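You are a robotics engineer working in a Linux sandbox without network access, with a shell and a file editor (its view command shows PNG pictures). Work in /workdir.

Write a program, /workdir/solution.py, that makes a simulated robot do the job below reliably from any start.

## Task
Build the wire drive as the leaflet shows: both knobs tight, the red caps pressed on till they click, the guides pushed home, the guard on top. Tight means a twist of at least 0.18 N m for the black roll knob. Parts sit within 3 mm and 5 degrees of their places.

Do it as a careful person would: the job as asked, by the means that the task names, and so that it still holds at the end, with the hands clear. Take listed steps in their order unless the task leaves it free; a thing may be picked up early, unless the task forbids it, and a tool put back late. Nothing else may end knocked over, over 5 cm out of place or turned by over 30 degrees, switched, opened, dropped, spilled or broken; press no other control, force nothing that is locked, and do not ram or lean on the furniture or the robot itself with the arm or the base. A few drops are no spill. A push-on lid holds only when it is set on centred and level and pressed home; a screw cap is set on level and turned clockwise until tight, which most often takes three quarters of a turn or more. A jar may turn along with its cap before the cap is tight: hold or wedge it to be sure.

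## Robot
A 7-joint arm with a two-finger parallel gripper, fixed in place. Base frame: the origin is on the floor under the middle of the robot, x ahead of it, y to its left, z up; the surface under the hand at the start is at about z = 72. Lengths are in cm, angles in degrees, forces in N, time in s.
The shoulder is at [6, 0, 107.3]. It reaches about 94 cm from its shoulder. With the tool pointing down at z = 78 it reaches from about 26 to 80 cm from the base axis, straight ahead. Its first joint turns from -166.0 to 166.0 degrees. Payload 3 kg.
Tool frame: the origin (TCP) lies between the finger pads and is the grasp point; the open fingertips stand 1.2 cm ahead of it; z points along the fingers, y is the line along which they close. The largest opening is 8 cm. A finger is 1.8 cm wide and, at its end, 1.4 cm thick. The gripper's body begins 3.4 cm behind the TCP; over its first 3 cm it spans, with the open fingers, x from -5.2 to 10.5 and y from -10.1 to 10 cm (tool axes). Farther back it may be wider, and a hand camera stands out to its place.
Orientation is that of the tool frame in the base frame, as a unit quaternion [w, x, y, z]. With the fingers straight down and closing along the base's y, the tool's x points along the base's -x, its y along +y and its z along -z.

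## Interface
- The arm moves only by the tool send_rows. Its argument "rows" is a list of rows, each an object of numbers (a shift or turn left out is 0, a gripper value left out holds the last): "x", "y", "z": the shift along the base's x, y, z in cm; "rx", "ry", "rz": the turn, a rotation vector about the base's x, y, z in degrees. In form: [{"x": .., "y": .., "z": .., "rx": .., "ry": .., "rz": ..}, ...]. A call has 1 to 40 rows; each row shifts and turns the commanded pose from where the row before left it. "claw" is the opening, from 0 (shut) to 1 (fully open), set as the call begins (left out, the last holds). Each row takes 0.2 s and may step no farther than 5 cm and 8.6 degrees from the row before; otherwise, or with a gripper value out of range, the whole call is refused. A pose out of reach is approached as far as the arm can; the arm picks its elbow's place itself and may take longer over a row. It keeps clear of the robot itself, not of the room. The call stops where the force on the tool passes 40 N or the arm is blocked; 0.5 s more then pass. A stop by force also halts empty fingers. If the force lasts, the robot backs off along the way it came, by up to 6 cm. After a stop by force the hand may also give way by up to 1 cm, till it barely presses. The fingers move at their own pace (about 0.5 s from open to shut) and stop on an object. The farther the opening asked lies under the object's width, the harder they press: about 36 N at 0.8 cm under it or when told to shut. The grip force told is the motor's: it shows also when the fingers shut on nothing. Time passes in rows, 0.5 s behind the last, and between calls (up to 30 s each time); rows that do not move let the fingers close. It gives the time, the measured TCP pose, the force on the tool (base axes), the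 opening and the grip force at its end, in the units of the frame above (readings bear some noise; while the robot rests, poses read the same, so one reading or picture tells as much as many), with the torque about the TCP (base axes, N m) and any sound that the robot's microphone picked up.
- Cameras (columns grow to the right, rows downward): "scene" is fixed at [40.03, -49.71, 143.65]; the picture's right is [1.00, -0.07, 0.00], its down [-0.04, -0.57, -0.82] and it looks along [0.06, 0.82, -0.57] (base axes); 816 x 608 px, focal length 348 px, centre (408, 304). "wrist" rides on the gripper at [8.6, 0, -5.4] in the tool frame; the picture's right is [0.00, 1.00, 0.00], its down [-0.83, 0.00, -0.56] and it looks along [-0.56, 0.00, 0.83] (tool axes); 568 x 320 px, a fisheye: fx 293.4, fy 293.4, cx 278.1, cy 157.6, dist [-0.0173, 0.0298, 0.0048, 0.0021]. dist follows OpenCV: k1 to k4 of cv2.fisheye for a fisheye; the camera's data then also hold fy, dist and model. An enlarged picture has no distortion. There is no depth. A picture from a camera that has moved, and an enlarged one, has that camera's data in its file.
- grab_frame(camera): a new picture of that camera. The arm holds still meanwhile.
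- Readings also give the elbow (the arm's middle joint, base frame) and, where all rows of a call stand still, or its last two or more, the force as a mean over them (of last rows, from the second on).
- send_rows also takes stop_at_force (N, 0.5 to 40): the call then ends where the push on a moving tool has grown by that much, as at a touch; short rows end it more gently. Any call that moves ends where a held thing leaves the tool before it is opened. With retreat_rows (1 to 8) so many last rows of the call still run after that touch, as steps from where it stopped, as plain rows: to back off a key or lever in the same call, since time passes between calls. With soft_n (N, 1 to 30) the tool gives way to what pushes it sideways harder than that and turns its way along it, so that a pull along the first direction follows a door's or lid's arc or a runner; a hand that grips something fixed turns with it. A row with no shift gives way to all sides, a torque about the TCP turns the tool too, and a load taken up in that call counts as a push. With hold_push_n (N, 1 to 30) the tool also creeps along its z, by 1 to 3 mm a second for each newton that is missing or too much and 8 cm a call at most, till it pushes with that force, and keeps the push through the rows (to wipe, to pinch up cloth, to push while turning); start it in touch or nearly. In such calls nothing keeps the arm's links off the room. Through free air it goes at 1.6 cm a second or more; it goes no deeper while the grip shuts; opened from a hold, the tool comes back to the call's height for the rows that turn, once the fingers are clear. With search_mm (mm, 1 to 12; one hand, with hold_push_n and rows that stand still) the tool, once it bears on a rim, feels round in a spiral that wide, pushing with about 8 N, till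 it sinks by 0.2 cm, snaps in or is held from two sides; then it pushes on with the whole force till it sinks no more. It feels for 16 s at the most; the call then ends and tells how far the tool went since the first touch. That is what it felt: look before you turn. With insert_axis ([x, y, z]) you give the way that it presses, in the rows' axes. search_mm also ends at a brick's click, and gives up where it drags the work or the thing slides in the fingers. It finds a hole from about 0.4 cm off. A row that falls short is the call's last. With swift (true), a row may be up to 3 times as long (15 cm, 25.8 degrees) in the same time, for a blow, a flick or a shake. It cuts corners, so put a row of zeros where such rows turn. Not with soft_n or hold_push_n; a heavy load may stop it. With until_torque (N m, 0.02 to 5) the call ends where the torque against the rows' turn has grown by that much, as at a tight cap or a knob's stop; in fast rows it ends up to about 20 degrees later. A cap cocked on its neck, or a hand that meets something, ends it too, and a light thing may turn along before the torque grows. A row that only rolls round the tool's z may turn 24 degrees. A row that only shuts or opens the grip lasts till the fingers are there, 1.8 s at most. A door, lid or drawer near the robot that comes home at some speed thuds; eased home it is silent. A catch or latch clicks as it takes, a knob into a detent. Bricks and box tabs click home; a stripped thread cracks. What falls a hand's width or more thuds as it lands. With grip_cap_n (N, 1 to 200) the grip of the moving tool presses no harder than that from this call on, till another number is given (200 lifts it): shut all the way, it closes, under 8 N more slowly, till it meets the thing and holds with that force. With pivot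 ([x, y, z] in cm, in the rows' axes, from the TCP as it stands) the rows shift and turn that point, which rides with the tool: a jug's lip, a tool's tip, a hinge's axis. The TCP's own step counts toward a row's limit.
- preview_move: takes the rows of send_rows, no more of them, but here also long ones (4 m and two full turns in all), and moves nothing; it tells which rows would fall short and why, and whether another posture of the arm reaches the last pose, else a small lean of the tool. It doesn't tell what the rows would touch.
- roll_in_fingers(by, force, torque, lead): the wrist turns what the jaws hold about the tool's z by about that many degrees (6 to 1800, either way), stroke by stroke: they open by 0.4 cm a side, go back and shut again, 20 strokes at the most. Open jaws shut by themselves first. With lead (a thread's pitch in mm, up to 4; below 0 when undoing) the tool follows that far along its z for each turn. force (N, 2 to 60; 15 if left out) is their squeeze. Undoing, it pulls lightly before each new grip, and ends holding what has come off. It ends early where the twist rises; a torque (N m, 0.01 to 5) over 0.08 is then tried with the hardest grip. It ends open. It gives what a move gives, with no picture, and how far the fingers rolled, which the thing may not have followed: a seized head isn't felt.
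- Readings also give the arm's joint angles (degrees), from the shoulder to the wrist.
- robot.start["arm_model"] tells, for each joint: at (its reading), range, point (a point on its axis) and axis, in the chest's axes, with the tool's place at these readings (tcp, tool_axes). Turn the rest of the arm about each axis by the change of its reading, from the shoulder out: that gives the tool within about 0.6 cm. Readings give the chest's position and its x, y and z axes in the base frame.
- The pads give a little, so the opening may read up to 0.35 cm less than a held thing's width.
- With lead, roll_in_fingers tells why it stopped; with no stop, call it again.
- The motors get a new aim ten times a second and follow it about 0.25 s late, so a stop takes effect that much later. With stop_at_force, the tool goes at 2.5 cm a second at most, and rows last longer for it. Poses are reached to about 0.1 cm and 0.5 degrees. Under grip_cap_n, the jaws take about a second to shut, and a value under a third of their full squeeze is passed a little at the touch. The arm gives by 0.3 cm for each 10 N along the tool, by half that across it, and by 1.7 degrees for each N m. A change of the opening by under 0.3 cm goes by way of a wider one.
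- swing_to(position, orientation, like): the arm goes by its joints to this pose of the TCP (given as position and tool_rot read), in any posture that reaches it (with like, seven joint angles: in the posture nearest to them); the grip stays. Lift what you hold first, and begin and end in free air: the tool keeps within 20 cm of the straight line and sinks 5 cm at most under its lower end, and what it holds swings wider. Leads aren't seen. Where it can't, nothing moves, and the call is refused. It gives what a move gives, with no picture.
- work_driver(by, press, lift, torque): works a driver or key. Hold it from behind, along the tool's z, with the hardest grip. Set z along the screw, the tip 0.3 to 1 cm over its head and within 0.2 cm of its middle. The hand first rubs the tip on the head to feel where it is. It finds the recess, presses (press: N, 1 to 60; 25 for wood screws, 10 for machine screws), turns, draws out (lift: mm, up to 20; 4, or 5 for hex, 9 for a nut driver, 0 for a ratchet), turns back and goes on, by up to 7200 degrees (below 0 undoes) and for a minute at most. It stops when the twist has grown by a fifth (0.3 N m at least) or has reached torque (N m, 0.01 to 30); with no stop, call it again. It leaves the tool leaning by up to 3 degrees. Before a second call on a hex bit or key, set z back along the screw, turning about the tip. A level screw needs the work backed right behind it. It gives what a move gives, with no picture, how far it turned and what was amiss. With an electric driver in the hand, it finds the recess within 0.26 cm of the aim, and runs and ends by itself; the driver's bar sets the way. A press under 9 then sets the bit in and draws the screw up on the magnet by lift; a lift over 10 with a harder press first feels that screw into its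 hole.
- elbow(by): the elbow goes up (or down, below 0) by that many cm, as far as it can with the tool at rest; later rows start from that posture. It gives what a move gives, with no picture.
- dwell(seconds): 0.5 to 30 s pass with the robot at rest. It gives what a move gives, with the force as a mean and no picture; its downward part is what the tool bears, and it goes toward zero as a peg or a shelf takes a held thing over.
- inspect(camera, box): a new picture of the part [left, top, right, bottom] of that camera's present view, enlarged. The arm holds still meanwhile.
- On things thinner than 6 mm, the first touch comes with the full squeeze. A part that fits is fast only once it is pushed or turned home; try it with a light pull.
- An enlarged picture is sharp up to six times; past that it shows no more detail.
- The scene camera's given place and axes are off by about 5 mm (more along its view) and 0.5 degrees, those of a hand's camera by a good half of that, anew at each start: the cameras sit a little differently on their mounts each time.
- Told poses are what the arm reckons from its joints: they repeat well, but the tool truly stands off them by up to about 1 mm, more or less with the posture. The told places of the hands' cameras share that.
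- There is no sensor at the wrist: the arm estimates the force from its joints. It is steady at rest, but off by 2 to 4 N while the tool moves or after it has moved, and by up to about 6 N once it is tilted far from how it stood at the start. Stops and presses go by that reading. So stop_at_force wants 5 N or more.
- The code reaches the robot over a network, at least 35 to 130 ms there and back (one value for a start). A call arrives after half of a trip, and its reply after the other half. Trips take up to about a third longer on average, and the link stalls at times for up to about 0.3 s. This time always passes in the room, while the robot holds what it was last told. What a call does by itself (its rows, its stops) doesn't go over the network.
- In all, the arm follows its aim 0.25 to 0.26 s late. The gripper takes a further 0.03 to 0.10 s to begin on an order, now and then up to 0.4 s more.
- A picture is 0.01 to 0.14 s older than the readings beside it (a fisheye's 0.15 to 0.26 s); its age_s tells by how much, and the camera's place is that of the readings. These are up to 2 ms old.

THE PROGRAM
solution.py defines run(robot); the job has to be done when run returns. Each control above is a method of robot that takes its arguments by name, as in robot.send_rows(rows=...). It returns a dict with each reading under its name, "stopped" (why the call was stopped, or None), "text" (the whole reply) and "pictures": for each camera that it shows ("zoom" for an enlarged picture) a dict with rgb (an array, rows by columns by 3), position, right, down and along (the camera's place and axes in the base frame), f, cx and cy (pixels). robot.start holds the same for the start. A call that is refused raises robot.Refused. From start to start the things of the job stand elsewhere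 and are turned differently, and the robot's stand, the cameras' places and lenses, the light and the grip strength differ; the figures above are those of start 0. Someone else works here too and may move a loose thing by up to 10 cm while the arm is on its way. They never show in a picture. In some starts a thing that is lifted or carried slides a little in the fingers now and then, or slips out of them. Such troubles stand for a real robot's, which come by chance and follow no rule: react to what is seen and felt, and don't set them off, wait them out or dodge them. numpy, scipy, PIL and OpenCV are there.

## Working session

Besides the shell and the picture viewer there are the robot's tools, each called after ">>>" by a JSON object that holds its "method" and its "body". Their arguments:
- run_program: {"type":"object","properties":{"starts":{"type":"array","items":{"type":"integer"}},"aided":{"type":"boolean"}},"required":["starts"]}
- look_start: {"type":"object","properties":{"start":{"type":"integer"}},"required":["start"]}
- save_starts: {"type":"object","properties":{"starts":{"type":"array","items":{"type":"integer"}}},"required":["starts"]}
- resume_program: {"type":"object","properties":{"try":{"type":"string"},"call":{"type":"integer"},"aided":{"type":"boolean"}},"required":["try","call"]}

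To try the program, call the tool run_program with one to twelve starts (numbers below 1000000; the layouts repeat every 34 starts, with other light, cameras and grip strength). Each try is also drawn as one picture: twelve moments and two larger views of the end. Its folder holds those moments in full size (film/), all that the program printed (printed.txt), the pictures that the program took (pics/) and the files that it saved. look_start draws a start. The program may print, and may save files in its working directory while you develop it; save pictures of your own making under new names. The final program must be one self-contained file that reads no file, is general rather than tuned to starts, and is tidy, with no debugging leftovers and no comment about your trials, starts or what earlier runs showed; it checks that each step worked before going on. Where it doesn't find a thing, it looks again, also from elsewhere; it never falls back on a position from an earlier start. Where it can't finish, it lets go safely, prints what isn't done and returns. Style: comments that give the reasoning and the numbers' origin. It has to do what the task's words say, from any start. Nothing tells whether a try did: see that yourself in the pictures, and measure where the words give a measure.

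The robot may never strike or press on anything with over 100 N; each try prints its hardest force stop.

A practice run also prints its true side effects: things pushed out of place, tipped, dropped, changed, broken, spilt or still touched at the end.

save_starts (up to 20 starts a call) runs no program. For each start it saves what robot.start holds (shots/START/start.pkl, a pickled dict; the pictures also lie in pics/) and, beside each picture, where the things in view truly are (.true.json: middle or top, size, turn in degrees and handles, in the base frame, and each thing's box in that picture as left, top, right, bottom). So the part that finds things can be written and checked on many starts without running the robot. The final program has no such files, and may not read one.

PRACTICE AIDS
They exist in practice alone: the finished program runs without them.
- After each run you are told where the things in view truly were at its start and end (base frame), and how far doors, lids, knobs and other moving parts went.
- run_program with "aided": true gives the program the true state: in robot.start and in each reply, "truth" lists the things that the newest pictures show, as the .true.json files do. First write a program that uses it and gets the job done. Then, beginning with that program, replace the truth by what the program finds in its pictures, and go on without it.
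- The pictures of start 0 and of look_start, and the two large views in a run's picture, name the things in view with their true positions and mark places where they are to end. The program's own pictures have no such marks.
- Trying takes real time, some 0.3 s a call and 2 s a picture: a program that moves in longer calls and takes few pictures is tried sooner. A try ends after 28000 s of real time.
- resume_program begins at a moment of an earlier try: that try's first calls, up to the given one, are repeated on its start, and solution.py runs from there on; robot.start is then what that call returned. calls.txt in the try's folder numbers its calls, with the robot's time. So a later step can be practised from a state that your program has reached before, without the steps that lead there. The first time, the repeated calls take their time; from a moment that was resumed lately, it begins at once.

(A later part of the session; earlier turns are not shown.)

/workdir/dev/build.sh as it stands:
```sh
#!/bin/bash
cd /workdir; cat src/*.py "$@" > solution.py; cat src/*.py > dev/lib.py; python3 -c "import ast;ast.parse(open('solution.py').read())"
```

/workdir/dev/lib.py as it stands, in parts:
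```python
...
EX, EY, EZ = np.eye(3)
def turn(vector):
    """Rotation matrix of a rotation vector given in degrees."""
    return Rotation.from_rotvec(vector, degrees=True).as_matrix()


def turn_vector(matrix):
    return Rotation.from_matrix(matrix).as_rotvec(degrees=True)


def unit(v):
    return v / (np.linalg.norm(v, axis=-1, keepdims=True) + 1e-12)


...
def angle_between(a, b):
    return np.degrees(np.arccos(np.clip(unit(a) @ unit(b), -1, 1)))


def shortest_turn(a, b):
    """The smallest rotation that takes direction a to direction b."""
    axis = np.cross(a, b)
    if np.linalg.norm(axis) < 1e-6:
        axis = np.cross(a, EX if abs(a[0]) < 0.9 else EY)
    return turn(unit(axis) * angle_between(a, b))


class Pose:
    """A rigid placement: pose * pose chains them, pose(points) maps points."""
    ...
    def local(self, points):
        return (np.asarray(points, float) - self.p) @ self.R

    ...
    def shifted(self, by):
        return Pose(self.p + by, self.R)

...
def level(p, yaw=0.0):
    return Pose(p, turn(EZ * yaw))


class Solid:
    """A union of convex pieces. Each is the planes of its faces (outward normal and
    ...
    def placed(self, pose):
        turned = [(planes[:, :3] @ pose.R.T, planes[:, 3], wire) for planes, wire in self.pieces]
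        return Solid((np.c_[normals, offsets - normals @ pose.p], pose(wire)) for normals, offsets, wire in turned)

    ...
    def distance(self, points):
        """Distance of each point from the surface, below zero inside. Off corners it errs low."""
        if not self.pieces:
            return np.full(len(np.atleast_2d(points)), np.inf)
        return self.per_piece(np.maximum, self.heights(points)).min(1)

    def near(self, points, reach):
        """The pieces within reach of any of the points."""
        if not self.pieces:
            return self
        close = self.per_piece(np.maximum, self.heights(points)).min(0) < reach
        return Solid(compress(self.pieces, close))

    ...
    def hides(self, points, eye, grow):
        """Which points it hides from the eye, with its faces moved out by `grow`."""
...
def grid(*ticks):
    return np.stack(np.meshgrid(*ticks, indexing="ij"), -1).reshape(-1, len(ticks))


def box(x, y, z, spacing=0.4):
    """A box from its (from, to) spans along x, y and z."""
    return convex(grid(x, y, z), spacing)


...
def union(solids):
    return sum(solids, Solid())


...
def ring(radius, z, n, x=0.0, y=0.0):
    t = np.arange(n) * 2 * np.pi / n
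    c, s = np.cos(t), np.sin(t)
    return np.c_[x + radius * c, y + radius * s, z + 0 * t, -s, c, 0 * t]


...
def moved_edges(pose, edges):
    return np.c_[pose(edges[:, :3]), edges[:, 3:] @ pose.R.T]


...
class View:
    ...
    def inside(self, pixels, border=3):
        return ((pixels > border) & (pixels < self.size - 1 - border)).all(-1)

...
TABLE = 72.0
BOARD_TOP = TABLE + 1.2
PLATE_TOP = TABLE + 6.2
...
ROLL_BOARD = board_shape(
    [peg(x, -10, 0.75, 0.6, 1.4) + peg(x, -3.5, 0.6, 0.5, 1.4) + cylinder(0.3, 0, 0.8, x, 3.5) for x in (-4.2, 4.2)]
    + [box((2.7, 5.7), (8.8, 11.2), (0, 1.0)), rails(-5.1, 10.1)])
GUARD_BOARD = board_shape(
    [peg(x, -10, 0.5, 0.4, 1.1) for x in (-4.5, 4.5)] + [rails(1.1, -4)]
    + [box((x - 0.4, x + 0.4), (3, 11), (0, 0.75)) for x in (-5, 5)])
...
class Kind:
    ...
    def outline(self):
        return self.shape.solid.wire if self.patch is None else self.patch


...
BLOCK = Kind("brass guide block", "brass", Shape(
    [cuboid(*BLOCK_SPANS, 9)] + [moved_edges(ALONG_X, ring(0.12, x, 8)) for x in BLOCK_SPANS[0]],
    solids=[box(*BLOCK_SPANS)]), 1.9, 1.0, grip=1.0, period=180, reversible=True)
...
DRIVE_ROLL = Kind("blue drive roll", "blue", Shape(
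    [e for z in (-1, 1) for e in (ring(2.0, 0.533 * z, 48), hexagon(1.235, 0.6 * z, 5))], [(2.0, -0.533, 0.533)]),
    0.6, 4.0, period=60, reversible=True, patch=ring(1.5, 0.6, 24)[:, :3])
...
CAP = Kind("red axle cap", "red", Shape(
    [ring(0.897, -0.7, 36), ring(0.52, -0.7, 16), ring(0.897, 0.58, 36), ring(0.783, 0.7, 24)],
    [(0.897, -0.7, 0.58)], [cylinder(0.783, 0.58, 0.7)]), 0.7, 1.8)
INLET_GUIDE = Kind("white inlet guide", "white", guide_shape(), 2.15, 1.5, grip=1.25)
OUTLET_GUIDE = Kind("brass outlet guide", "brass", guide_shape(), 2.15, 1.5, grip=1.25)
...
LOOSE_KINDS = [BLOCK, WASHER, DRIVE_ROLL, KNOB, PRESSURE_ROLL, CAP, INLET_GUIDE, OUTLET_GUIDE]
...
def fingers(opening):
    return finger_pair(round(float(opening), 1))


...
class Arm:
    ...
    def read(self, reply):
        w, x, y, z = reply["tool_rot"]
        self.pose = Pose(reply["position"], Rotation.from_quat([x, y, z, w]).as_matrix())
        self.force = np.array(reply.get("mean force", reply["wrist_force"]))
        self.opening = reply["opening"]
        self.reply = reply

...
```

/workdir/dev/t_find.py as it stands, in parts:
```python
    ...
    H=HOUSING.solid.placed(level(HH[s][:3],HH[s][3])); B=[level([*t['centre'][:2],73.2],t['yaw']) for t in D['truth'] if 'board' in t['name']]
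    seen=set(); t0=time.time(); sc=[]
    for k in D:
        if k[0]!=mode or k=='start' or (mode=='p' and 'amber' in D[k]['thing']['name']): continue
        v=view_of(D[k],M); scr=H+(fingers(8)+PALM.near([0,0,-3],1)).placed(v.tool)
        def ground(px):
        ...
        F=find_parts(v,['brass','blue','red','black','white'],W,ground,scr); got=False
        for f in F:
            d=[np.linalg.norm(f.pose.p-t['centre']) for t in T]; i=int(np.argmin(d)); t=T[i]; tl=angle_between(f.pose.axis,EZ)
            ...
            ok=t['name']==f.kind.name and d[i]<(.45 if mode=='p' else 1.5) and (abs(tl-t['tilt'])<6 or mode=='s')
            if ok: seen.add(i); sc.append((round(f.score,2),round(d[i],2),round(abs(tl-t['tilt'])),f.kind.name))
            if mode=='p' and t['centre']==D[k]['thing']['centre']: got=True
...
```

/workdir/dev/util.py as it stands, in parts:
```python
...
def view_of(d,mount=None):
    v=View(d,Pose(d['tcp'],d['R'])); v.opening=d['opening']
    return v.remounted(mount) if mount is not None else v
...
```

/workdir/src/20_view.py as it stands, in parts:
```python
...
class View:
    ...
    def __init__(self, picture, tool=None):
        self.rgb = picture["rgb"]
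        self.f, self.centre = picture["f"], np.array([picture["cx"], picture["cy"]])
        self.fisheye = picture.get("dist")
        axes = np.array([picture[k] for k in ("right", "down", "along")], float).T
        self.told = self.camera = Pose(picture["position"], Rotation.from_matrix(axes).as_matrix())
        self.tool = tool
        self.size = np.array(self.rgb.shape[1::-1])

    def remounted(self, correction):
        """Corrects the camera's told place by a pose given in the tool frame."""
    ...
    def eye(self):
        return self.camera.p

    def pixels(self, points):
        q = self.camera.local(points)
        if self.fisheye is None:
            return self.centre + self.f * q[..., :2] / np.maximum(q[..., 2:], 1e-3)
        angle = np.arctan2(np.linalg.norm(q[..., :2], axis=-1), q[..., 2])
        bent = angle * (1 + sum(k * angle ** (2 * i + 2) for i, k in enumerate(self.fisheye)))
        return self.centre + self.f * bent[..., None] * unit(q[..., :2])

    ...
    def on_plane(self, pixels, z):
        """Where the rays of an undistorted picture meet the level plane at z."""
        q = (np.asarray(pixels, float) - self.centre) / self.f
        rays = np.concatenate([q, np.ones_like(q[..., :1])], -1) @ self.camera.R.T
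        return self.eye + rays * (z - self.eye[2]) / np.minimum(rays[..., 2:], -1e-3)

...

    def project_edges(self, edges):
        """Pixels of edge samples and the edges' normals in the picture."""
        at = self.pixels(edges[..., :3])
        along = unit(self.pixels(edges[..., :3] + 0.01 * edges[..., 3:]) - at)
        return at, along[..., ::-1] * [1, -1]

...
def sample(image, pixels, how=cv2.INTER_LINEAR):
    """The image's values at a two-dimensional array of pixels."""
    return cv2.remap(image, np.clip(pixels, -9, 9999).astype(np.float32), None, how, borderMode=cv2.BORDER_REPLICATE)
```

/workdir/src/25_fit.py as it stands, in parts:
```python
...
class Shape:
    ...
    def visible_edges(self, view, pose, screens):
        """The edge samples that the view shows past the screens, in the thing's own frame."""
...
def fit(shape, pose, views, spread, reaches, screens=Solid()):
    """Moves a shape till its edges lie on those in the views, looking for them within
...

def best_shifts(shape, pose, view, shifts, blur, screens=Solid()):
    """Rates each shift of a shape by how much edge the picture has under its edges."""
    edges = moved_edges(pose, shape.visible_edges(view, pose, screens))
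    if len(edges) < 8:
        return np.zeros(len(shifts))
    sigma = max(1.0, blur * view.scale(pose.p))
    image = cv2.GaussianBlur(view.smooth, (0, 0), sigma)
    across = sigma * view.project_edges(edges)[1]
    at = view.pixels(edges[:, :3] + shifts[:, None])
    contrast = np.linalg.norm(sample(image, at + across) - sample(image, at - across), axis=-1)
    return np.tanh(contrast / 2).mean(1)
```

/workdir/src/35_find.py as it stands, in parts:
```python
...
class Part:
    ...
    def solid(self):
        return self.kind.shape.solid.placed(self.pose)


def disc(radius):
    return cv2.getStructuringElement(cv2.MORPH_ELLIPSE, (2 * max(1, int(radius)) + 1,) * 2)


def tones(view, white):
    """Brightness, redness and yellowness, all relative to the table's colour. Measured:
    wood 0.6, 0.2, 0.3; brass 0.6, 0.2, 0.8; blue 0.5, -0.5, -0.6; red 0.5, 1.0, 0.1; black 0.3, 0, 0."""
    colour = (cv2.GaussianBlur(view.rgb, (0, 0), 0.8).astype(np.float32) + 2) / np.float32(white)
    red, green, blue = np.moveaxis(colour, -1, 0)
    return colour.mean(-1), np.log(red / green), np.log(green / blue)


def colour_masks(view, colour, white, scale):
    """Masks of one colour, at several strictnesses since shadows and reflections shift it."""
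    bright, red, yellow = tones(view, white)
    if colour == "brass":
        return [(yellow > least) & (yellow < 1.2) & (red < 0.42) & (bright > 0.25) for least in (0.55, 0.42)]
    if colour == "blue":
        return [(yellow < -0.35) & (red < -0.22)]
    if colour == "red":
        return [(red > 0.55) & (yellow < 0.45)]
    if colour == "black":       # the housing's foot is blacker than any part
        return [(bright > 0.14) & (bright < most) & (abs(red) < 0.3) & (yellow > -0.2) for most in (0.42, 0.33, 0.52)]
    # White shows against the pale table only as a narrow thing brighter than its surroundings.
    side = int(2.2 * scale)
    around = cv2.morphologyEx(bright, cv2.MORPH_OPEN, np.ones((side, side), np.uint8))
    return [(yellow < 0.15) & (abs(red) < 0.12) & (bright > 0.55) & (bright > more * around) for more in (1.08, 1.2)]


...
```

View /workdir/v/a.png

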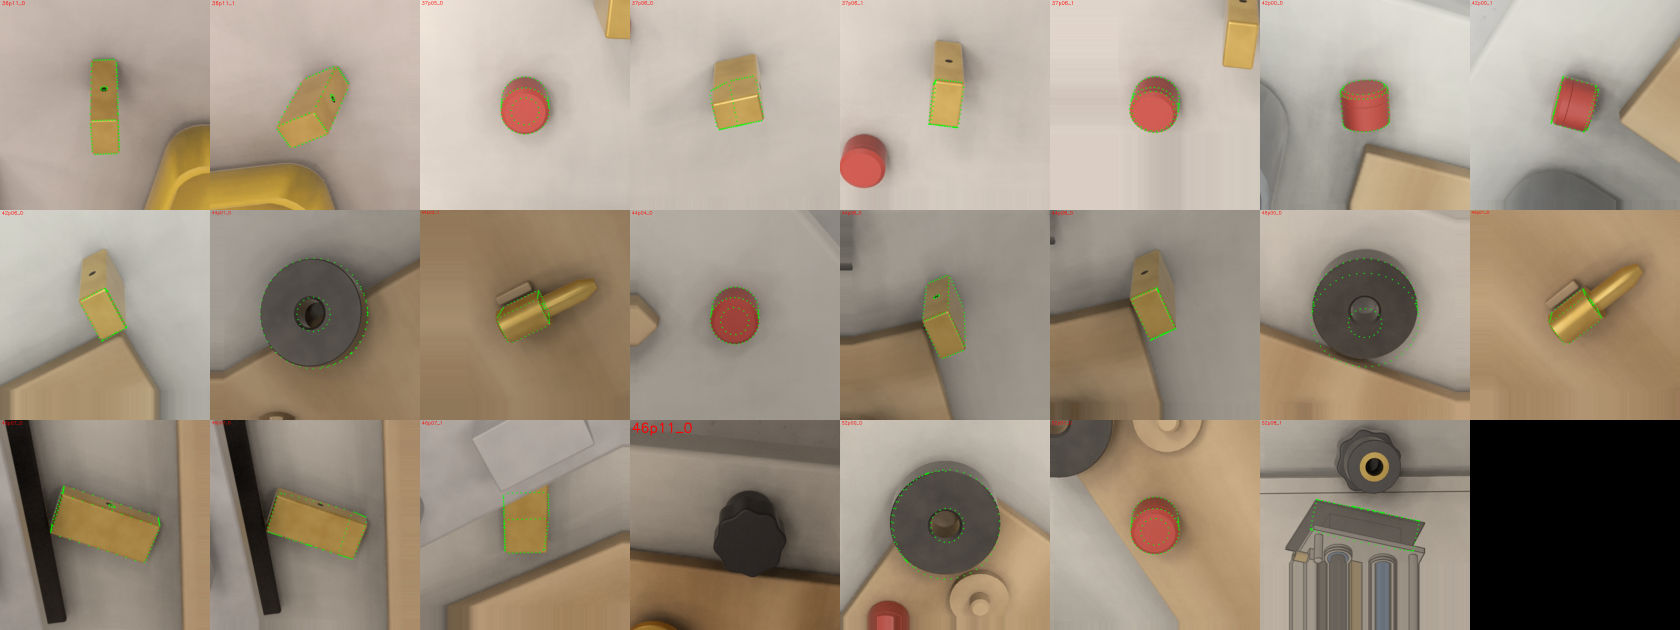

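```bash
cd /workdir && python3 - <<'E'
s=open('src/25_fit.py').read()
s=s[:s.index('def best_shifts')]+'''def rate_shifts(shape, pose, view, shifts, blur, screens=Solid()):
    """Rates each shift of a shape by how much edge the picture has under its edges."""
    edges = moved_edges(pose, shape.visible_edges(view, pose, screens))
    if len(edges) < 8:
        return np.zeros(len(shifts))
    at, normal = view.project_edges(edges)
    per_cm = (view.pixels(edges[:, None, :3] + 0.1 * np.eye(3)) - at[:, None]) / 0.1
    at = at + (shifts @ per_cm.transpose(1, 0, 2).reshape(3, -1)).reshape(len(shifts), -1, 2)
    slopes = sample(view.slopes(max(1, round(blur * view.scale(pose.p)))), at)
    across = np.einsum("snk,nk->sn", slopes, np.float32(np.c_[normal ** 2, 2 * normal.prod(1)]))
    return np.tanh(np.sqrt(abs(across))).mean(1)
'''
open('src/25_fit.py','w').write(s)
s=open('src/20_view.py').read()
s=s.replace('''    def project_edges(''','''    def slopes(self, blur):
        """Products of the blurred picture's slopes (xx, yy, xy), from which the contrast
        across any direction follows."""
        if blur not in self.known_slopes:
            image = cv2.GaussianBlur(self.smooth, (0, 0), blur) * blur
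            dx, dy = (cv2.Sobel(image, -1, *order, ksize=1) for order in ((1, 0), (0, 1)))
            self.known_slopes[blur] = np.stack([(dx * dx).sum(2), (dy * dy).sum(2), (dx * dy).sum(2)], -1) / 4
        return self.known_slopes[blur]

    def project_edges(''').replace('''        self.size = np.array(self.rgb.shape[1::-1])
''','''        self.size = np.array(self.rgb.shape[1::-1])
        self.known_slopes = {}
''')
open('src/20_view.py','w').write(s)
s=open('src/35_find.py').read()
s=s[:s.index('def colour_masks')]+'''def ramp(values, zero, one):
    return np.clip((values - zero) / (one - zero), 0, 1)


def colour_map(view, colour, white):
    """How well each pixel has the colour, from 0 to 1."""
    bright, red, yellow = tones(view, white)
    if colour == "brass":       # the amber guard is redder, the yellow tray yellower
        return ramp(yellow, 0.3, 0.7) * ramp(yellow, 1.4, 1.1) * ramp(red, 0.42, 0.32) * ramp(bright, 0.15, 0.3)
    if colour == "blue":
        return ramp(yellow, -0.2, -0.5) * ramp(red, -0.1, -0.35)
    if colour == "red":
        return ramp(red, 0.35, 0.75) * ramp(yellow, 0.6, 0.35)
    if colour == "black":       # the housing's foot is blacker than any part
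        return ramp(bright, 0.6, 0.3) * ramp(bright, 0.1, 0.16) * ramp(abs(red), 0.3, 0.15) * ramp(yellow, -0.3, -0.15)
    # White shows against the pale table only as a narrow thing brighter than its surroundings.
    side = int(2.2 * view.scale(view.on_plane(view.centre, BOARD_TOP)))
    around = cv2.morphologyEx(bright, cv2.MORPH_OPEN, np.ones((side, side), np.uint8))
    return ramp(bright / around, 1.0, 1.2) * ramp(abs(yellow), 0.2, 0.1) * ramp(bright, 0.5, 0.7)


def seeds(colours, scale):
    """Pixels in the middle of part-sized patches of a colour map, the widest first."""
    mask = cv2.morphologyEx((colours > 0.55).astype(np.uint8), cv2.MORPH_OPEN, disc(0.1 * scale))
    for contour in cv2.findContours(mask, cv2.RETR_CCOMP, cv2.CHAIN_APPROX_SIMPLE)[0]:
        if cv2.contourArea(contour) < 4 * scale ** 2:       # fills the bores
            cv2.fillPoly(mask, [contour], 1)
    depth = cv2.distanceTransform(np.pad(mask, 1), cv2.DIST_L2, 5)[1:-1, 1:-1]
    found = []
    while depth.max() > 0.3 * scale:
        _, width, _, pixel = cv2.minMaxLoc(depth)
        if width < 2.8 * scale:
            found.append(np.array(pixel, float))
        cv2.circle(depth, pixel, int(1.5 * width + 0.8 * scale), 0, -1)
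    return found


def silhouette(view, solid):
    mask = np.zeros(view.size[::-1], np.uint8)
    for _, wire in solid.pieces:
        cv2.fillConvexPoly(mask, cv2.convexHull(np.clip(view.pixels(wire), -9999, 9999).round().astype(np.int32)), 1)
    return mask


def lies(kind):
    """The ways in which a part may lie, as (tilt from upright, rotation)."""
    def all_round(tilt, step, spin=0, period=360):
        return [(tilt, turn(EZ * yaw) @ turn(EY * tilt) @ turn(EZ * spin)) for yaw in range(0, period, step)]

    if kind is BLOCK:
        return all_round(0, 15, 0, 180) + all_round(90, 12, 0, 180) + all_round(90, 12, 90, 180)
    if kind in (INLET_GUIDE, OUTLET_GUIDE):
        return all_round(90, 10)
    flat = all_round(0, 20 if kind is DRIVE_ROLL else 360, 0, 60)
    if kind.reversible:
        return flat + all_round(14, 45) + all_round(28, 30)
    return flat + all_round(180, 360) + all_round(85, 15) + all_round(22, 45) + all_round(158, 45)


def spun(pose, angle):
    return Pose(pose.p, pose.R @ turn(EZ * angle))


class Finder:
    """Finds loose parts in one view, given the fixed things that they can rest on."""

    def __init__(self, view, white, furniture, hand):
        self.view, self.white, self.furniture, self.screens = view, white, furniture, furniture + hand
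        self.hand = silhouette(view, hand)

    def ground(self, pixel):
        """The point of the furniture that the pixel shows."""
        ray = np.linspace(self.view.on_plane(pixel, PLATE_TOP + 0.3), self.view.on_plane(pixel, TABLE), 40)
        return ray[np.argmax(self.furniture.distance(ray) < 0.1)]

    def set_on(self, kind, pose, height):
        """Slides the pose along its ray till the part's lowest point is at that height."""
        lowest = (kind.shape.solid.wire @ pose.R[2]).min()
        return Pose(self.view.on_plane(self.view.pixels(pose.p), height - lowest), pose.R)

    def guesses(self, kind, seed, ground, colours):
        """For each way of lying, the best place near the seed and its rating."""
        ticks = np.arange(-1.5, 1.51, 0.12)
        shifts = grid(ticks, ticks, [0])
        shifts = shifts[np.linalg.norm(shifts, axis=1) < 1.55]
        spots = 0.7 * kind.outline[::len(kind.outline) // 16]
        for _, R in lies(kind):
            pose = self.set_on(kind, Pose(self.view.on_plane(seed, ground), R), ground)
            coloured = sample(colours, self.view.pixels(pose(spots) + shifts[:, None])).mean(1)
            likely = coloured > 0.7 * coloured.max()
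            if likely.any():
                rating = rate_shifts(kind.shape, pose, self.view, shifts[likely], 0.06) * (1 + coloured[likely])
                yield rating.max(), kind, pose.shifted(shifts[likely][rating.argmax()])

    def settle(self, kind, pose):
        """Fitted poses: first a free one, then those in which it lies flat on a known level."""
        view, screens = self.view, self.screens.near(np.linspace(pose.p + EZ * 2, self.view.eye, 30), 3)
        spins = np.arange(0, kind.period, 15) if 0 < kind.period < 180 else [0]
        pose, agreement = max((fit(kind.shape, spun(pose, spin), [view], [0.4, 0.4, 0.5, 10, 10, 10],
                                   [0.2, 0.15, 0.1, 0.06, 0.04], screens) for spin in spins), key=lambda f: f[1])
        yield pose, 0.88 * agreement     # odd poses are the rarer ones
        for axis in (EZ, -EZ, unit(pose.axis * [1, 1, 0])):
            R = shortest_turn(pose.axis, axis) @ pose.R
            if kind is BLOCK and abs(axis[2]) < 0.5:
                face = R[:, np.argmax(abs(R[2]))]
                R = shortest_turn(face, EZ * np.sign(face[2])) @ R
            if np.linalg.norm(turn_vector(R @ pose.R.T)) < 9:
                for height in (TABLE, BOARD_TOP, BOARD_TOP + 0.8, PLATE_TOP):
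                    flat = self.set_on(kind, Pose(pose.p, R), height)
                    if abs(flat.p[2] - pose.p[2]) < 1.5 and self.rests(kind, flat):
                        yield fit(kind.shape, flat, [view], [0.2, 0.2, 0.05, 0.3, 0.3, 5], [0.1, 0.06, 0.04], screens)

    def rests(self, kind, pose):
        """Whether it touches the furniture there, neither afloat nor sunk in."""
        return abs(self.furniture.distance(pose(kind.shape.solid.wire)).min()) < 0.45

    def judge(self, kind, pose, agreement, colours):
        """Scores a pose by its edges and by the colour being inside it rather than around it."""
        shape = kind.shape.solid if kind.patch is None else Solid([(None, kind.patch)])
        inner = silhouette(self.view, Solid((None, pose(wire)) for _, wire in shape.pieces))
        around = cv2.dilate(inner, disc(0.35 * self.view.scale(pose.p))) > inner
        if not around.any():
            return 0.0
        contrast = colours[inner > 0].mean() - colours[around].mean()
        return agreement * np.sqrt(ramp(contrast, 0.1, 0.8)) * (1.0 if self.rests(kind, pose) else 0.8)

    def which_end(self, cap):
        """A cap looks much the same from both ends, but for its dark bore."""
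        toward = np.sign(cap.axis @ (self.view.eye - cap.p))
        middle, rim = (sample(self.view.smooth, self.view.pixels(cap(ring(r, 0.7 * toward, 12)[None, :, :3]))).mean()
                       for r in (0.2, 0.68))
        return cap if (middle < 0.9 * rim) == (toward < 0) else cap * Pose(R=turn(EX * 180))

    def identify(self, seed, ground, kinds, colours):
        guesses = sorted((g for kind in kinds for g in self.guesses(kind, seed, ground, colours)), key=lambda g: -g[0])
        tried, parts = [], []
        for rating, kind, pose in guesses:
            if rating < 0.8 * guesses[0][0] or len(tried) == 6:
                break
            if any(kind is other and angle_between(pose.axis, axis) < 18 for other, axis in tried):
                continue
            tried.append((kind, pose.axis))
            for fitted, agreement in self.settle(kind, self.which_end(pose) if kind is CAP else pose):
                if kind is not CAP or self.which_end(fitted) is fitted:
                    parts.append(Part(kind, fitted, self.judge(kind, fitted, agreement, colours)))
        return max(parts, key=lambda part: part.score, default=None)

    def parts(self, names, wanted=lambda point: True):
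        """The parts of the named colours whose places are `wanted`, the surest first."""
        scale = self.view.scale(self.view.on_plane(self.view.centre, BOARD_TOP))
        parts = []
        for name in names:
            colours = (colour_map(self.view, name, self.white) * (1 - self.hand)).astype(np.float32)
            for seed in seeds(colours, scale):
                point = self.ground(seed)
                explained = any(part.score > 0.55 and silhouette(self.view, part.solid)[int(seed[1]), int(seed[0])]
                                for part in parts)
                if wanted(point) and not explained:
                    kinds = [kind for kind in LOOSE_KINDS if kind.colour == name]
                    parts += filter(None, [self.identify(seed, point[2], kinds, colours)])
        kept = []
        for part in sorted(parts, key=lambda part: -part.score):
            if part.score > 0.4 and all(other.solid.distance(part.pose.p)[0] > 0.8 for other in kept):
                kept.append(part)
        return kept
'''
open('src/35_find.py','w').write(s)
s=open('dev/t_find.py').read()
a=s.index("        v=view_of"); b=s.index("        for f in F")
s=s[:a]+'''        v=view_of(D[k],M); G=[t for t in D['truth'] if 'amber' in t['name']][0]; TF=level([*G['centre'][:2],72],round(G['yaw']/45)*45)
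        def wanted(p):
            q=TF.local(p); return -58<q[0]<13 and -30<q[1]<19
        F=Finder(v,W,FUR,fingers(8).placed(v.tool)).parts(['brass','blue','red','black','white'],wanted); got=False
'''+s[b:]
s=s.replace("    seen=set()","    FUR=H+box((-200,200),(-200,200),(60,72),500)+union((ROLL_BOARD if 'roll' in t['name'] else GUARD_BOARD).solid.placed(level([*t['centre'][:2],73.2],t['yaw'])) for t in D['truth'] if 'board' in t['name'])\n    seen=set()")
s=s.replace("sc.append((round(f.score,2),round(d[i],2),","sc.append((round(float(f.score),2),round(float(d[i]),2),")
open('dev/t_find.py','w').write(s)
E
dev/build.sh; python3 dev/t_find.py p
```

```text
36 p01_0 BAD red axle cap 0.7 near red axle cap [-0.082 -0.023  0.348] 22 0
36 p05_0 BAD black pressure roll 0.49 near red axle cap [4.014 4.759 1.349] 29 180
36 p05_1 BAD black roll knob 0.44 near red axle cap [4.23  3.371 1.073] 80 180
36 p12_0 BAD white inlet guide 0.46 near brass guide block [-1.173 -5.913 -1.176] 81 0
36 p13_0 BAD white inlet guide 0.41 near brass thrust washer [-3.633 -2.284 -0.25 ] 90 0
36 unseen [] lowest [(0.62, 0.32, 0, 'brass guide block'), (0.66, 0.23, 0, 'black roll knob'), (0.67, 0.17, 0, 'brass outlet guide')] max d 0.35 tilt [0, 0, 0, 1] 13.8
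37 p05_0 BAD brass guide block 0.99 near brass guide block [-0.835 -0.021 -1.411] 90 0
37 p13_0 BAD brass thrust washer 0.7 near brass thrust washer [ 0.07   0.37  -0.799] 0 0
37 p13_0 missed blue drive roll
37 p13_1 missed blue drive roll
37 unseen ['blue drive roll'] lowest [(0.62, 0.27, 2, 'red axle cap'), (0.64, 0.05, 0, 'red axle cap'), (0.64, 0.18, 0, 'brass thrust washer')] max d 0.27 tilt [0, 0, 2, 3] 9.2
42 p12_0 BAD white inlet guide 0.57 near brass thrust washer [-4.199 -3.345 -0.252] 90 0
42 unseen [] lowest [(0.44, 0.09, 0, 'red axle cap'), (0.46, 0.14, 0, 'brass guide block'), (0.48, 0.23, 0, 'red axle cap')] max d 0.23 tilt [0, 0, 0, 3] 10.6
44 p07_0 BAD brass guide block 0.82 near brass guide block [-1.516  0.165 -1.412] 85 0
44 p08_1 BAD brass thrust washer 0.73 near brass thrust washer [ 0.01  -0.009  0.096] 6 0
44 unseen [] lowest [(0.59, 0.07, 3, 'black roll knob'), (0.6, 0.18, 0, 'brass guide block'), (0.63, 0.1, 0, 'brass outlet guide')] max d 0.2 tilt [0, 0, 2, 3] 11.2
46 p05_0 BAD black roll knob 0.42 near red axle cap [-3.006 -5.478  5.671] 22 0
46 p07_1 missed brass guide block
46 unseen [] lowest [(0.61, 0.09, 0, 'red axle cap'), (0.64, 0.26, 1, 'red axle cap'), (0.66, 0.11, 0, 'brass thrust washer')] max d 0.26 tilt [0, 1, 1, 1] 12.5
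52 p00_0 BAD red axle cap 0.66 near red axle cap [-0.169 -0.315  0.393] 29 0
52 p01_0 BAD black pressure roll 0.58 near black pressure roll [-0.001  0.125  0.338] 12 0
52 p06_0 BAD black roll knob 0.46 near black pressure roll [-0.404  0.767  1.083] 24 0
52 p08_0 missed black roll knob
52 p10_1 BAD white inlet guide 0.44 near brass guide block [-5.12  -2.719  0.051] 90 0
52 p12_0 BAD white inlet guide 0.49 near brass thrust washer [-0.062 -5.794 -0.249] 90 0
52 unseen [] lowest [(0.41, 0.22, 1, 'black roll knob'), (0.66, 0.21, 0, 'brass thrust washer'), (0.67, 0.14, 0, 'brass thrust washer')] max d 0.35 tilt [0, 0, 0, 1] 14.0
```

View /workdir/v/a.png

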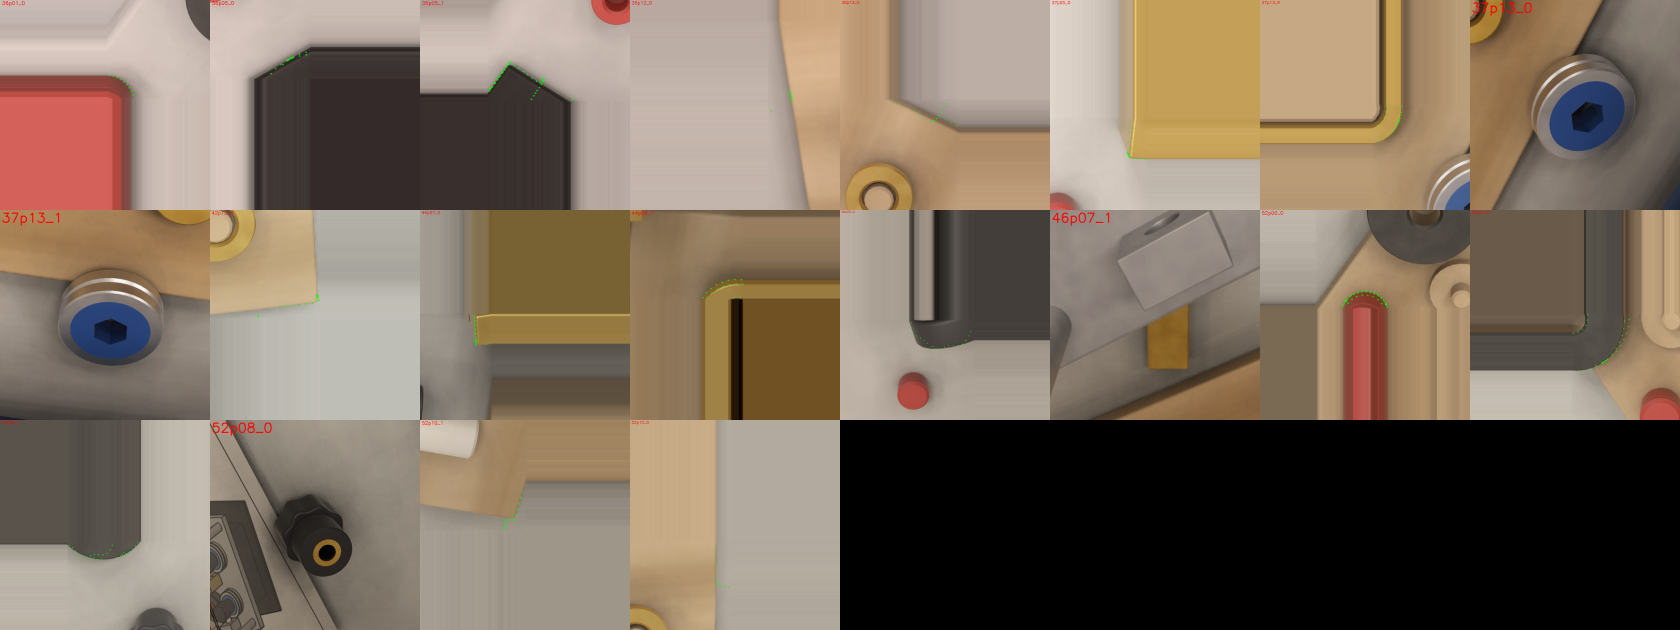

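```bash
cd /workdir && python3 - <<'E'
s=open('src/35_find.py').read()
s=s.replace('''        if not around.any():
            return 0.0
        contrast = colours[inner > 0].mean() - colours[around].mean()
        return agreement * np.sqrt(ramp(contrast, 0.1, 0.8)) * (1.0 if self.rests(kind, pose) else 0.8)''','''        points = pose(0.7 * kind.outline)
        shown = self.view.inside(self.view.pixels(points)) & ~self.screens.hides(points + EZ * 0.6, self.view.eye, 0)
        if shown.mean() < 0.75 or not around.any():
            return 0.0
        contrast = colours[inner > 0].mean() - colours[around].mean()
        return agreement * np.sqrt(ramp(contrast, 0.1, 0.8) * shown.mean()) * (1.0 if self.rests(kind, pose) else 0.8)''')
s=s.replace("part.score > 0.4 and","part.score > 0.35 and")
open('src/35_find.py','w').write(s)
E
sed -i 's/-58<q\[0\]<13 and -30<q\[1\]<19/-62<q[0]<15 and -30<q[1]<21/' dev/t_find.py
dev/build.sh; python3 dev/t_find.py p; python3 dev/t_find.py s
```

```text
36 unseen [] lowest [(0.62, 0.32, 0, 'brass guide block'), (0.66, 0.23, 0, 'black roll knob'), (0.67, 0.17, 0, 'brass outlet guide')] max d 0.35 tilt [0, 0, 0, 1] 14.9
37 p13_1 BAD blue drive roll 0.47 near blue drive roll [ 0.07   0.156 -0.074] 16 23
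37 unseen [] lowest [(0.62, 0.27, 2, 'red axle cap'), (0.64, 0.05, 0, 'red axle cap'), (0.64, 0.18, 0, 'brass thrust washer')] max d 0.27 tilt [0, 0, 2, 3] 11.0
42 unseen [] lowest [(0.44, 0.09, 0, 'red axle cap'), (0.46, 0.14, 0, 'brass guide block'), (0.48, 0.23, 0, 'red axle cap')] max d 0.23 tilt [0, 0, 0, 3] 11.4
44 unseen [] lowest [(0.6, 0.18, 0, 'brass guide block'), (0.63, 0.1, 0, 'brass outlet guide'), (0.64, 0.18, 0, 'black roll knob')] max d 0.2 tilt [0, 0, 0, 2] 11.4
46 p07_1 missed brass guide block
46 unseen [] lowest [(0.61, 0.09, 0, 'red axle cap'), (0.64, 0.26, 1, 'red axle cap'), (0.66, 0.11, 0, 'brass thrust washer')] max d 0.26 tilt [0, 1, 1, 1] 13.0
52 p08_0 BAD black roll knob 0.35 near black roll knob [ 0.326  0.133 -0.038] 24 155
52 unseen [] lowest [(0.41, 0.22, 1, 'black roll knob'), (0.66, 0.21, 0, 'brass thrust washer'), (0.67, 0.14, 0, 'brass thrust washer')] max d 0.35 tilt [0, 0, 0, 1] 14.4
36 s0 BAD brass guide block 0.61 near brass guide block [ 0.981  0.965 -1.229] 83 0
36 s0 BAD brass outlet guide 0.45 near brass guide block [-2.366  5.007 -1.15 ] 90 0
36 s0 BAD white inlet guide 0.38 near blue drive roll [10.052  4.974  6.351] 90 0
36 s0 BAD white inlet guide 0.36 near blue drive roll [ 7.248 -0.266  6.348] 90 0
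36 s1 BAD white inlet guide 0.41 near blue drive roll [12.777  0.065  0.15 ] 90 0
36 s1 BAD brass outlet guide 0.39 near brass guide block [-0.533  5.023 -1.15 ] 90 0
36 s1 BAD black roll knob 0.38 near blue drive roll [3.213 5.699 1.561] 21 0
36 s1 BAD white inlet guide 0.36 near black roll knob [ 5.484 -8.689  4.349] 90 0
36 s2 BAD black roll knob 0.42 near brass outlet guide [8.261 7.349 0.815] 21 90
36 s2 BAD white inlet guide 0.41 near brass guide block [15.169 -3.932 -1.147] 90 0
36 s2 BAD white inlet guide 0.4 near blue drive roll [3.428 9.172 0.152] 90 0
36 s2 BAD white inlet guide 0.4 near blue drive roll [12.653  0.111  0.15 ] 90 0
36 s3 BAD white inlet guide 0.41 near blue drive roll [ 7.426 -0.058  6.276] 86 0
36 s3 BAD white inlet guide 0.37 near brass outlet guide [15.588  4.847  0.051] 90 90
36 s3 BAD white inlet guide 0.37 near red axle cap [4.093 2.65  6.249] 90 180
36 s3 BAD white inlet guide 0.35 near brass outlet guide [-2.525 13.084  5.049] 90 90
36 s4 BAD black roll knob 0.47 near brass outlet guide [8.327 7.887 0.881] 26 90
36 s4 BAD white inlet guide 0.46 near red axle cap [-0.816  8.243  6.25 ] 90 180
36 s4 BAD white inlet guide 0.46 near blue drive roll [-1.107 -9.141  4.526] 87 0
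36 s4 BAD white inlet guide 0.46 near red axle cap [6.072 3.641 6.251] 90 180
36 s4 BAD white inlet guide 0.42 near brass outlet guide [-2.627 12.31   5.052] 90 90
36 s4 BAD white inlet guide 0.41 near brass outlet guide [-4.064  8.745  0.053] 90 90
36 s4 BAD black roll knob 0.39 near red axle cap [5.018 3.35  1.122] 69 180
36 s4 BAD white inlet guide 0.38 near red axle cap [6.55  1.943 1.251] 90 180
36 s5 BAD black roll knob 0.41 near brass outlet guide [8.027 7.857 0.519] 175 90
36 s5 BAD white inlet guide 0.36 near brass outlet guide [-2.209 12.662  5.052] 90 90
36 s5 BAD white inlet guide 0.36 near blue drive roll [14.685 -2.22   0.151] 90 0
36 s5 BAD white inlet guide 0.36 near red axle cap [6.698 4.127 6.25 ] 90 180
36 unseen [] lowest [(0.45, 0.81, 83, 'black roll knob'), (0.47, 0.61, 15, 'black roll knob'), (0.49, 0.55, 65, 'black roll knob')] max d 0.81 tilt [13, 15, 65, 83] 34.2
37 s0 BAD white inlet guide 0.52 near blue drive roll [ 6.219 16.735 -1.05 ] 90 0
37 s1 BAD white inlet guide 0.48 near blue drive roll [ 9.951 20.243 -1.05 ] 90 0
37 s1 BAD white inlet guide 0.44 near blue drive roll [11.44   0.685  5.149] 90 0
37 s1 BAD white inlet guide 0.43 near black pressure roll [-10.563   8.718   0.148] 90 0
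37 s1 BAD white inlet guide 0.42 near blue drive roll [10.19  17.421 -1.051] 90 0
37 s1 BAD white inlet guide 0.41 near red axle cap [-2.13   8.214  6.248] 90 0
37 s1 BAD brass outlet guide 0.4 near white inlet guide [-2.088 12.544 -1.15 ] 90 90
37 s1 BAD white inlet guide 0.37 near blue drive roll [11.191 -3.182  5.149] 90 0
37 s2 BAD white inlet guide 0.45 near blue drive roll [ 9.987 17.257 -1.051] 90 0
37 s2 BAD black roll knob 0.43 near brass outlet guide [ 0.515 11.04   0.843] 23 90
37 s2 BAD white inlet guide 0.35 near blue drive roll [ 7.485 20.221 -1.05 ] 90 0
37 s3 BAD black roll knob 0.45 near red axle cap [3.146 5.066 1.729] 90 0
37 s3 BAD white inlet guide 0.42 near red axle cap [2.613 5.696 6.249] 90 0
37 s3 BAD white inlet guide 0.35 near red axle cap [-3.566  8.044  6.249] 90 0
37 s4 BAD white inlet guide 0.49 near black pressure roll [-10.439  -5.032   4.566] 89 0
37 s4 BAD black roll knob 0.47 near brass outlet guide [ 0.096 11.258  0.83 ] 26 90
37 s4 BAD black roll knob 0.4 near brass outlet guide [14.86   3.006 -0.636] 73 90
37 s5 BAD black roll knob 0.46 near brass outlet guide [ 0.105 11.185  0.57 ] 175 90
37 s5 BAD black roll knob 0.41 near black pressure roll [0.209 1.426 0.565] 83 0
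37 s5 BAD black roll knob 0.4 near red axle cap [5.011 6.669 1.731] 90 0
37 s5 BAD white inlet guide 0.39 near black pressure roll [ 2.501 10.718  0.149] 90 0
37 s5 BAD white inlet guide 0.39 near black pressure roll [ -6.939 -12.546   6.347] 90 0
37 s5 BAD white inlet guide 0.36 near black pressure roll [-11.608  -5.411   4.742] 87 0
37 unseen [] lowest [(0.43, 0.11, 0, 'brass outlet guide'), (0.51, 0.29, 0, 'brass guide block'), (0.51, 0.35, 14, 'blue drive roll')] max d 1.3 tilt [1, 2, 9, 14] 36.1
42 s0 BAD white inlet guide 0.45 near black pressure roll [-9.821  9.698  6.347] 90 0
42 s0 BAD brass outlet guide 0.42 near white inlet guide [-7.765 11.013 -1.15 ] 90 90
42 s1 BAD white inlet guide 0.47 near black roll knob [11.891  8.976 -0.648] 90 0
42 s1 BAD white inlet guide 0.47 near black roll knob [10.656  6.494 -0.652] 90 0
42 s1 BAD brass outlet guide 0.4 near white inlet guide [-6.171 12.75  -1.15 ] 90 90
42 s1 BAD black roll knob 0.39 near brass guide block [ 5.071 10.346  0.254] 19 0
42 s1 BAD white inlet guide 0.37 near black roll knob [ 4.511 -9.93   5.551] 90 0
42 s2 BAD white inlet guide 0.47 near black roll knob [22.308 11.72  -0.65 ] 90 0
42 s2 BAD black roll knob 0.44 near brass outlet guide [ 0.631 10.86   0.874] 22 90
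42 s2 BAD white inlet guide 0.44 near black roll knob [ 3.687 11.749 -0.647] 90 0
42 s2 BAD white inlet guide 0.44 near black roll knob [ 2.705 15.766 -0.649] 90 0
42 s2 BAD white inlet guide 0.41 near black pressure roll [-2.413 24.549 -1.05 ] 90 0
42 s2 BAD white inlet guide 0.39 near black roll knob [10.618  6.505 -0.65 ] 90 0
42 s3 BAD white inlet guide 0.41 near black pressure roll [-10.318   9.87    6.35 ] 90 0
42 s3 BAD black roll knob 0.38 near black pressure roll [-7.088 -0.764  1.361] 25 0
42 s3 BAD white inlet guide 0.36 near black pressure roll [-11.758  -0.545   5.15 ] 90 0
42 s4 BAD black roll knob 0.5 near brass outlet guide [ 0.31  11.031  0.869] 25 90
42 s4 BAD white inlet guide 0.48 near black pressure roll [-13.135  -0.633   5.151] 90 0
42 s4 BAD white inlet guide 0.35 near black pressure roll [-1.082 24.313 -1.057] 90 0
42 s5 BAD black roll knob 0.52 near brass outlet guide [ 0.247 11.098  0.503] 174 90
42 s5 BAD white inlet guide 0.48 near black roll knob [10.198  6.48  -0.648] 90 0
42 s5 BAD white inlet guide 0.42 near brass outlet guide [ 3.109 25.336 -1.149] 90 90
42 s5 BAD white inlet guide 0.4 near black roll knob [22.139 11.292 -0.65 ] 90 0
42 s5 BAD white inlet guide 0.39 near black pressure roll [-2.735 24.455 -1.049] 90 0
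42 s5 BAD black roll knob 0.37 near black pressure roll [-5.549  0.446  0.413] 25 0
42 s5 BAD white inlet guide 0.36 near black pressure roll [-5.298  2.052  5.148] 90 0
42 s5 BAD white inlet guide 0.35 near black roll knob [20.708  8.313 -0.649] 90 0
42 unseen [] lowest [(0.38, 0.29, 0, 'brass outlet guide'), (0.39, 0.09, 0, 'brass thrust washer'), (0.44, 0.17, 0, 'black pressure roll')] max d 1.49 tilt [0, 0, 8, 10] 41.9
44 s0 BAD brass outlet guide 0.45 near blue drive roll [-2.892  5.401  0.149] 90 0
44 s0 BAD white inlet guide 0.45 near black roll knob [0.52  4.133 5.648] 90 90
44 s0 BAD white inlet guide 0.43 near black roll knob [1.307 8.403 5.651] 90 90
44 s0 BAD white inlet guide 0.4 near black roll knob [7.009 1.206 5.652] 90 90
44 s1 BAD white inlet guide 0.43 near black pressure roll [-4.467  7.46   0.152] 90 0
44 s1 BAD white inlet guide 0.41 near black roll knob [1.12 7.29 5.65] 90 90
44 s1 BAD white inlet guide 0.41 near black roll knob [  1.763 -11.982   5.55 ] 90 0
44 s1 BAD white inlet guide 0.39 near black roll knob [-4.027 11.674 -0.649] 90 0
44 s1 BAD brass outlet guide 0.37 near blue drive roll [-1.454  6.578  0.15 ] 90 0
44 s1 BAD black roll knob 0.36 near black roll knob [  0.436 -12.19    1.031] 90 0
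44 s2 BAD white inlet guide 0.46 near black roll knob [  3.702 -12.514   5.549] 90 0
44 s2 BAD black roll knob 0.42 near brass outlet guide [ 1.595 11.289  0.542] 90 90
44 s2 BAD white inlet guide 0.37 near black roll knob [-3.087 10.69  -0.646] 90 0
44 s2 BAD black roll knob 0.36 near black roll knob [-1.557 12.871 -0.166] 90 0
44 s3 BAD white inlet guide 0.37 near black roll knob [8.187 1.306 5.651] 90 90
44 s3 BAD white inlet guide 0.37 near black pressure roll [3.669 5.563 0.15 ] 90 0
44 s4 BAD black roll knob 0.47 near brass outlet guide [ 0.451 11.22   0.808] 25 90
44 s4 BAD black roll knob 0.42 near brass outlet guide [14.03   2.687 -0.745] 74 90
44 s4 BAD white inlet guide 0.39 near red axle cap [-4.904  5.221  6.248] 90 0
44 s4 BAD white inlet guide 0.39 near black pressure roll [3.462 5.507 0.139] 95 0
44 s4 BAD white inlet guide 0.37 near red axle cap [-8.707  4.505  6.251] 90 0
44 s5 BAD brass guide block 0.56 near brass outlet guide [0.257 0.199 0.088] 90 90
44 s5 BAD black roll knob 0.54 near brass outlet guide [ 0.619 11.297  0.764] 22 90
44 s5 BAD white inlet guide 0.46 near black roll knob [-3.18  10.778 -0.651] 90 0
44 s5 BAD black roll knob 0.38 near brass outlet guide [14.226  2.396 -0.427] 73 90
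44 unseen [] lowest [(0.46, 0.44, 0, 'brass outlet guide'), (0.53, 0.02, 0, 'brass guide block'), (0.53, 0.35, 9, 'black roll knob')] max d 0.92 tilt [1, 9, 13, 64] 35.5
46 s0 BAD white inlet guide 0.44 near brass guide block [ 2.078 -1.427  6.451] 90 90
46 s0 BAD brass outlet guide 0.38 near black roll knob [-9.653  5.053 -0.649] 90 0
46 s0 BAD white inlet guide 0.36 near brass guide block [ 2.126 -6.186  6.453] 90 90
46 s0 BAD white inlet guide 0.36 near black pressure roll [-2.51   4.282  6.348] 90 0
46 s0 BAD white inlet guide 0.35 near red axle cap [-9.441  6.497  0.05 ] 90 0
46 s1 BAD white inlet guide 0.49 near red axle cap [ 3.333 11.726  0.05 ] 90 0
46 s1 BAD white inlet guide 0.4 near red axle cap [-9.924  9.145  0.048] 90 0
46 s1 BAD white inlet guide 0.4 near red axle cap [-9.865  6.421  0.05 ] 90 0
46 s1 BAD white inlet guide 0.37 near brass guide block [2.108 1.41  6.45 ] 90 90
46 s1 BAD white inlet guide 0.37 near red axle cap [-6.025  7.052  0.05 ] 90 0
46 s1 BAD white inlet guide 0.37 near red axle cap [-4.692 -7.833  6.248] 90 0
46 s1 BAD black roll knob 0.36 near red axle cap [1.859 9.871 0.538] 90 0
46 s2 BAD white inlet guide 0.44 near red axle cap [ 2.934 11.499  0.049] 90 0
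46 s2 BAD brass guide block 0.44 near brass outlet guide [-0.257  0.155  0.026] 89 90
46 s2 BAD black roll knob 0.41 near brass outlet guide [ 0.798 11.017  0.959] 29 90
46 s2 BAD brass guide block 0.39 near brass guide block [-0.483  0.382  1.423] 7 90
46 s2 BAD white inlet guide 0.38 near red axle cap [-11.791   9.357   0.05 ] 90 0
46 s2 BAD white inlet guide 0.37 near red axle cap [2.298 8.177 0.05 ] 90 0
46 s2 BAD white inlet guide 0.36 near red axle cap [-11.473   6.686   0.05 ] 90 0
46 s4 BAD black roll knob 0.46 near brass outlet guide [ 0.514 11.205  1.149] 151 90
46 s4 BAD white inlet guide 0.42 near black pressure roll [7.342 6.216 6.35 ] 90 0
46 s5 BAD brass guide block 0.57 near brass outlet guide [0.181 0.197 0.086] 90 90
46 s5 BAD black roll knob 0.53 near brass outlet guide [ 0.439 11.232  0.778] 22 90
46 s5 BAD black roll knob 0.44 near black pressure roll [6.618 5.625 1.119] 88 0
46 s5 BAD white inlet guide 0.4 near red axle cap [2.851 7.848 0.053] 90 0
46 s5 BAD white inlet guide 0.35 near black pressure roll [7.228 6.522 6.35 ] 90 0
46 s5 BAD black roll knob 0.35 near brass outlet guide [14.176  1.961 -0.5  ] 74 90
46 unseen [] lowest [(0.39, 0.58, 19, 'red axle cap'), (0.49, 0.69, 30, 'black roll knob'), (0.51, 0.03, 0, 'black pressure roll')] max d 0.69 tilt [11, 13, 19, 30] 39.1
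52 s0 BAD blue drive roll 0.92 near blue drive roll [ 0.238  0.872 -1.264] 0 0
52 s0 BAD white inlet guide 0.42 near black roll knob [-1.06   3.655 -1.049] 90 155
52 s0 BAD white inlet guide 0.41 near brass thrust washer [14.428  3.23   4.752] 90 0
52 s0 BAD white inlet guide 0.41 near black roll knob [13.384 -9.322 -1.051] 90 155
52 s0 BAD white inlet guide 0.4 near black roll knob [5.169 9.322 5.55 ] 90 0
52 s0 BAD white inlet guide 0.39 near black roll knob [8.168 1.689 5.547] 90 0
52 s0 BAD brass outlet guide 0.37 near brass guide block [ 0.815  5.305 -1.149] 90 0
52 s0 BAD white inlet guide 0.36 near black roll knob [ 5.203  3.372 -1.051] 90 155
52 s0 BAD white inlet guide 0.35 near black roll knob [3.854 5.448 5.548] 90 0
52 s1 BAD white inlet guide 0.48 near black roll knob [ 4.477 11.959 -1.049] 90 155
52 s1 BAD white inlet guide 0.43 near brass thrust washer [14.8    4.511  4.75 ] 90 0
52 s1 BAD black roll knob 0.41 near black roll knob [  0.348 -16.827  -0.56 ] 90 155
52 s1 BAD white inlet guide 0.41 near black roll knob [ 1.578  9.011 -1.05 ] 90 155
52 s1 BAD white inlet guide 0.39 near black roll knob [12.524 -8.449 -1.049] 90 155
52 s1 BAD white inlet guide 0.38 near black roll knob [ -4.28  -15.987   5.15 ] 90 155
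52 s1 BAD brass outlet guide 0.38 near brass guide block [-1.204  5.194 -1.15 ] 90 0
52 s1 BAD white inlet guide 0.38 near black roll knob [ 3.366  3.433 -1.051] 90 155
52 s1 BAD white inlet guide 0.37 near black roll knob [ 1.926  1.057 -1.05 ] 90 155
52 s1 BAD white inlet guide 0.36 near black roll knob [5.553 9.822 5.55 ] 90 0
52 s1 BAD white inlet guide 0.35 near black roll knob [ 5.927  1.605 -1.05 ] 90 155
52 s1 BAD black roll knob 0.35 near black roll knob [11.523 -4.952 -0.573] 90 155
52 s2 BAD white inlet guide 0.5 near black roll knob [13.518 -4.762 -1.048] 90 155
52 s2 BAD brass guide block 0.49 near brass outlet guide [-0.004  0.588  1.192] 0 90
52 s2 BAD black roll knob 0.43 near brass outlet guide [9.107 6.329 0.849] 23 90
52 s2 BAD white inlet guide 0.39 near black roll knob [11.18  -6.687 -1.05 ] 90 155
52 s2 BAD white inlet guide 0.39 near black roll knob [ 22.888 -13.899  -1.051] 90 155
52 s3 BAD white inlet guide 0.39 near black roll knob [13.028 -8.783 -1.051] 90 155
52 s3 BAD white inlet guide 0.38 near brass outlet guide [ 8.992 23.595 -1.148] 90 90
52 s3 BAD white inlet guide 0.36 near black pressure roll [6.755 4.481 6.348] 90 0
52 s4 BAD black roll knob 0.47 near brass outlet guide [9.133 6.698 0.886] 26 90
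52 s4 BAD white inlet guide 0.41 near red axle cap [ 3.835 11.453  6.249] 90 0
52 s4 BAD white inlet guide 0.38 near brass outlet guide [16.756 18.737 -1.149] 90 90
52 s4 BAD white inlet guide 0.36 near brass outlet guide [ 8.039 24.346 -1.148] 90 90
52 s5 BAD black roll knob 0.55 near brass outlet guide [9.092 6.644 0.758] 21 90
52 s5 BAD brass guide block 0.55 near brass outlet guide [-0.129  0.186  0.085] 90 90
52 s5 BAD white inlet guide 0.5 near black roll knob [11.658 -7.591 -1.048] 90 155
52 s5 BAD black roll knob 0.42 near black roll knob [13.418 -5.532 -0.577] 90 155
52 s5 BAD black roll knob 0.41 near red axle cap [ 3.169 11.367  0.981] 88 0
52 s5 BAD white inlet guide 0.39 near brass outlet guide [ 9.609 22.574 -1.15 ] 90 90
52 s5 BAD white inlet guide 0.38 near brass outlet guide [-10.677   7.756   5.052] 90 90
52 unseen [] lowest [(0.48, 0.18, 1, 'black roll knob'), (0.54, 0.38, 0, 'brass outlet guide'), (0.56, 0.57, 132, 'black roll knob')] max d 1.34 tilt [1, 11, 65, 132] 42.2
```

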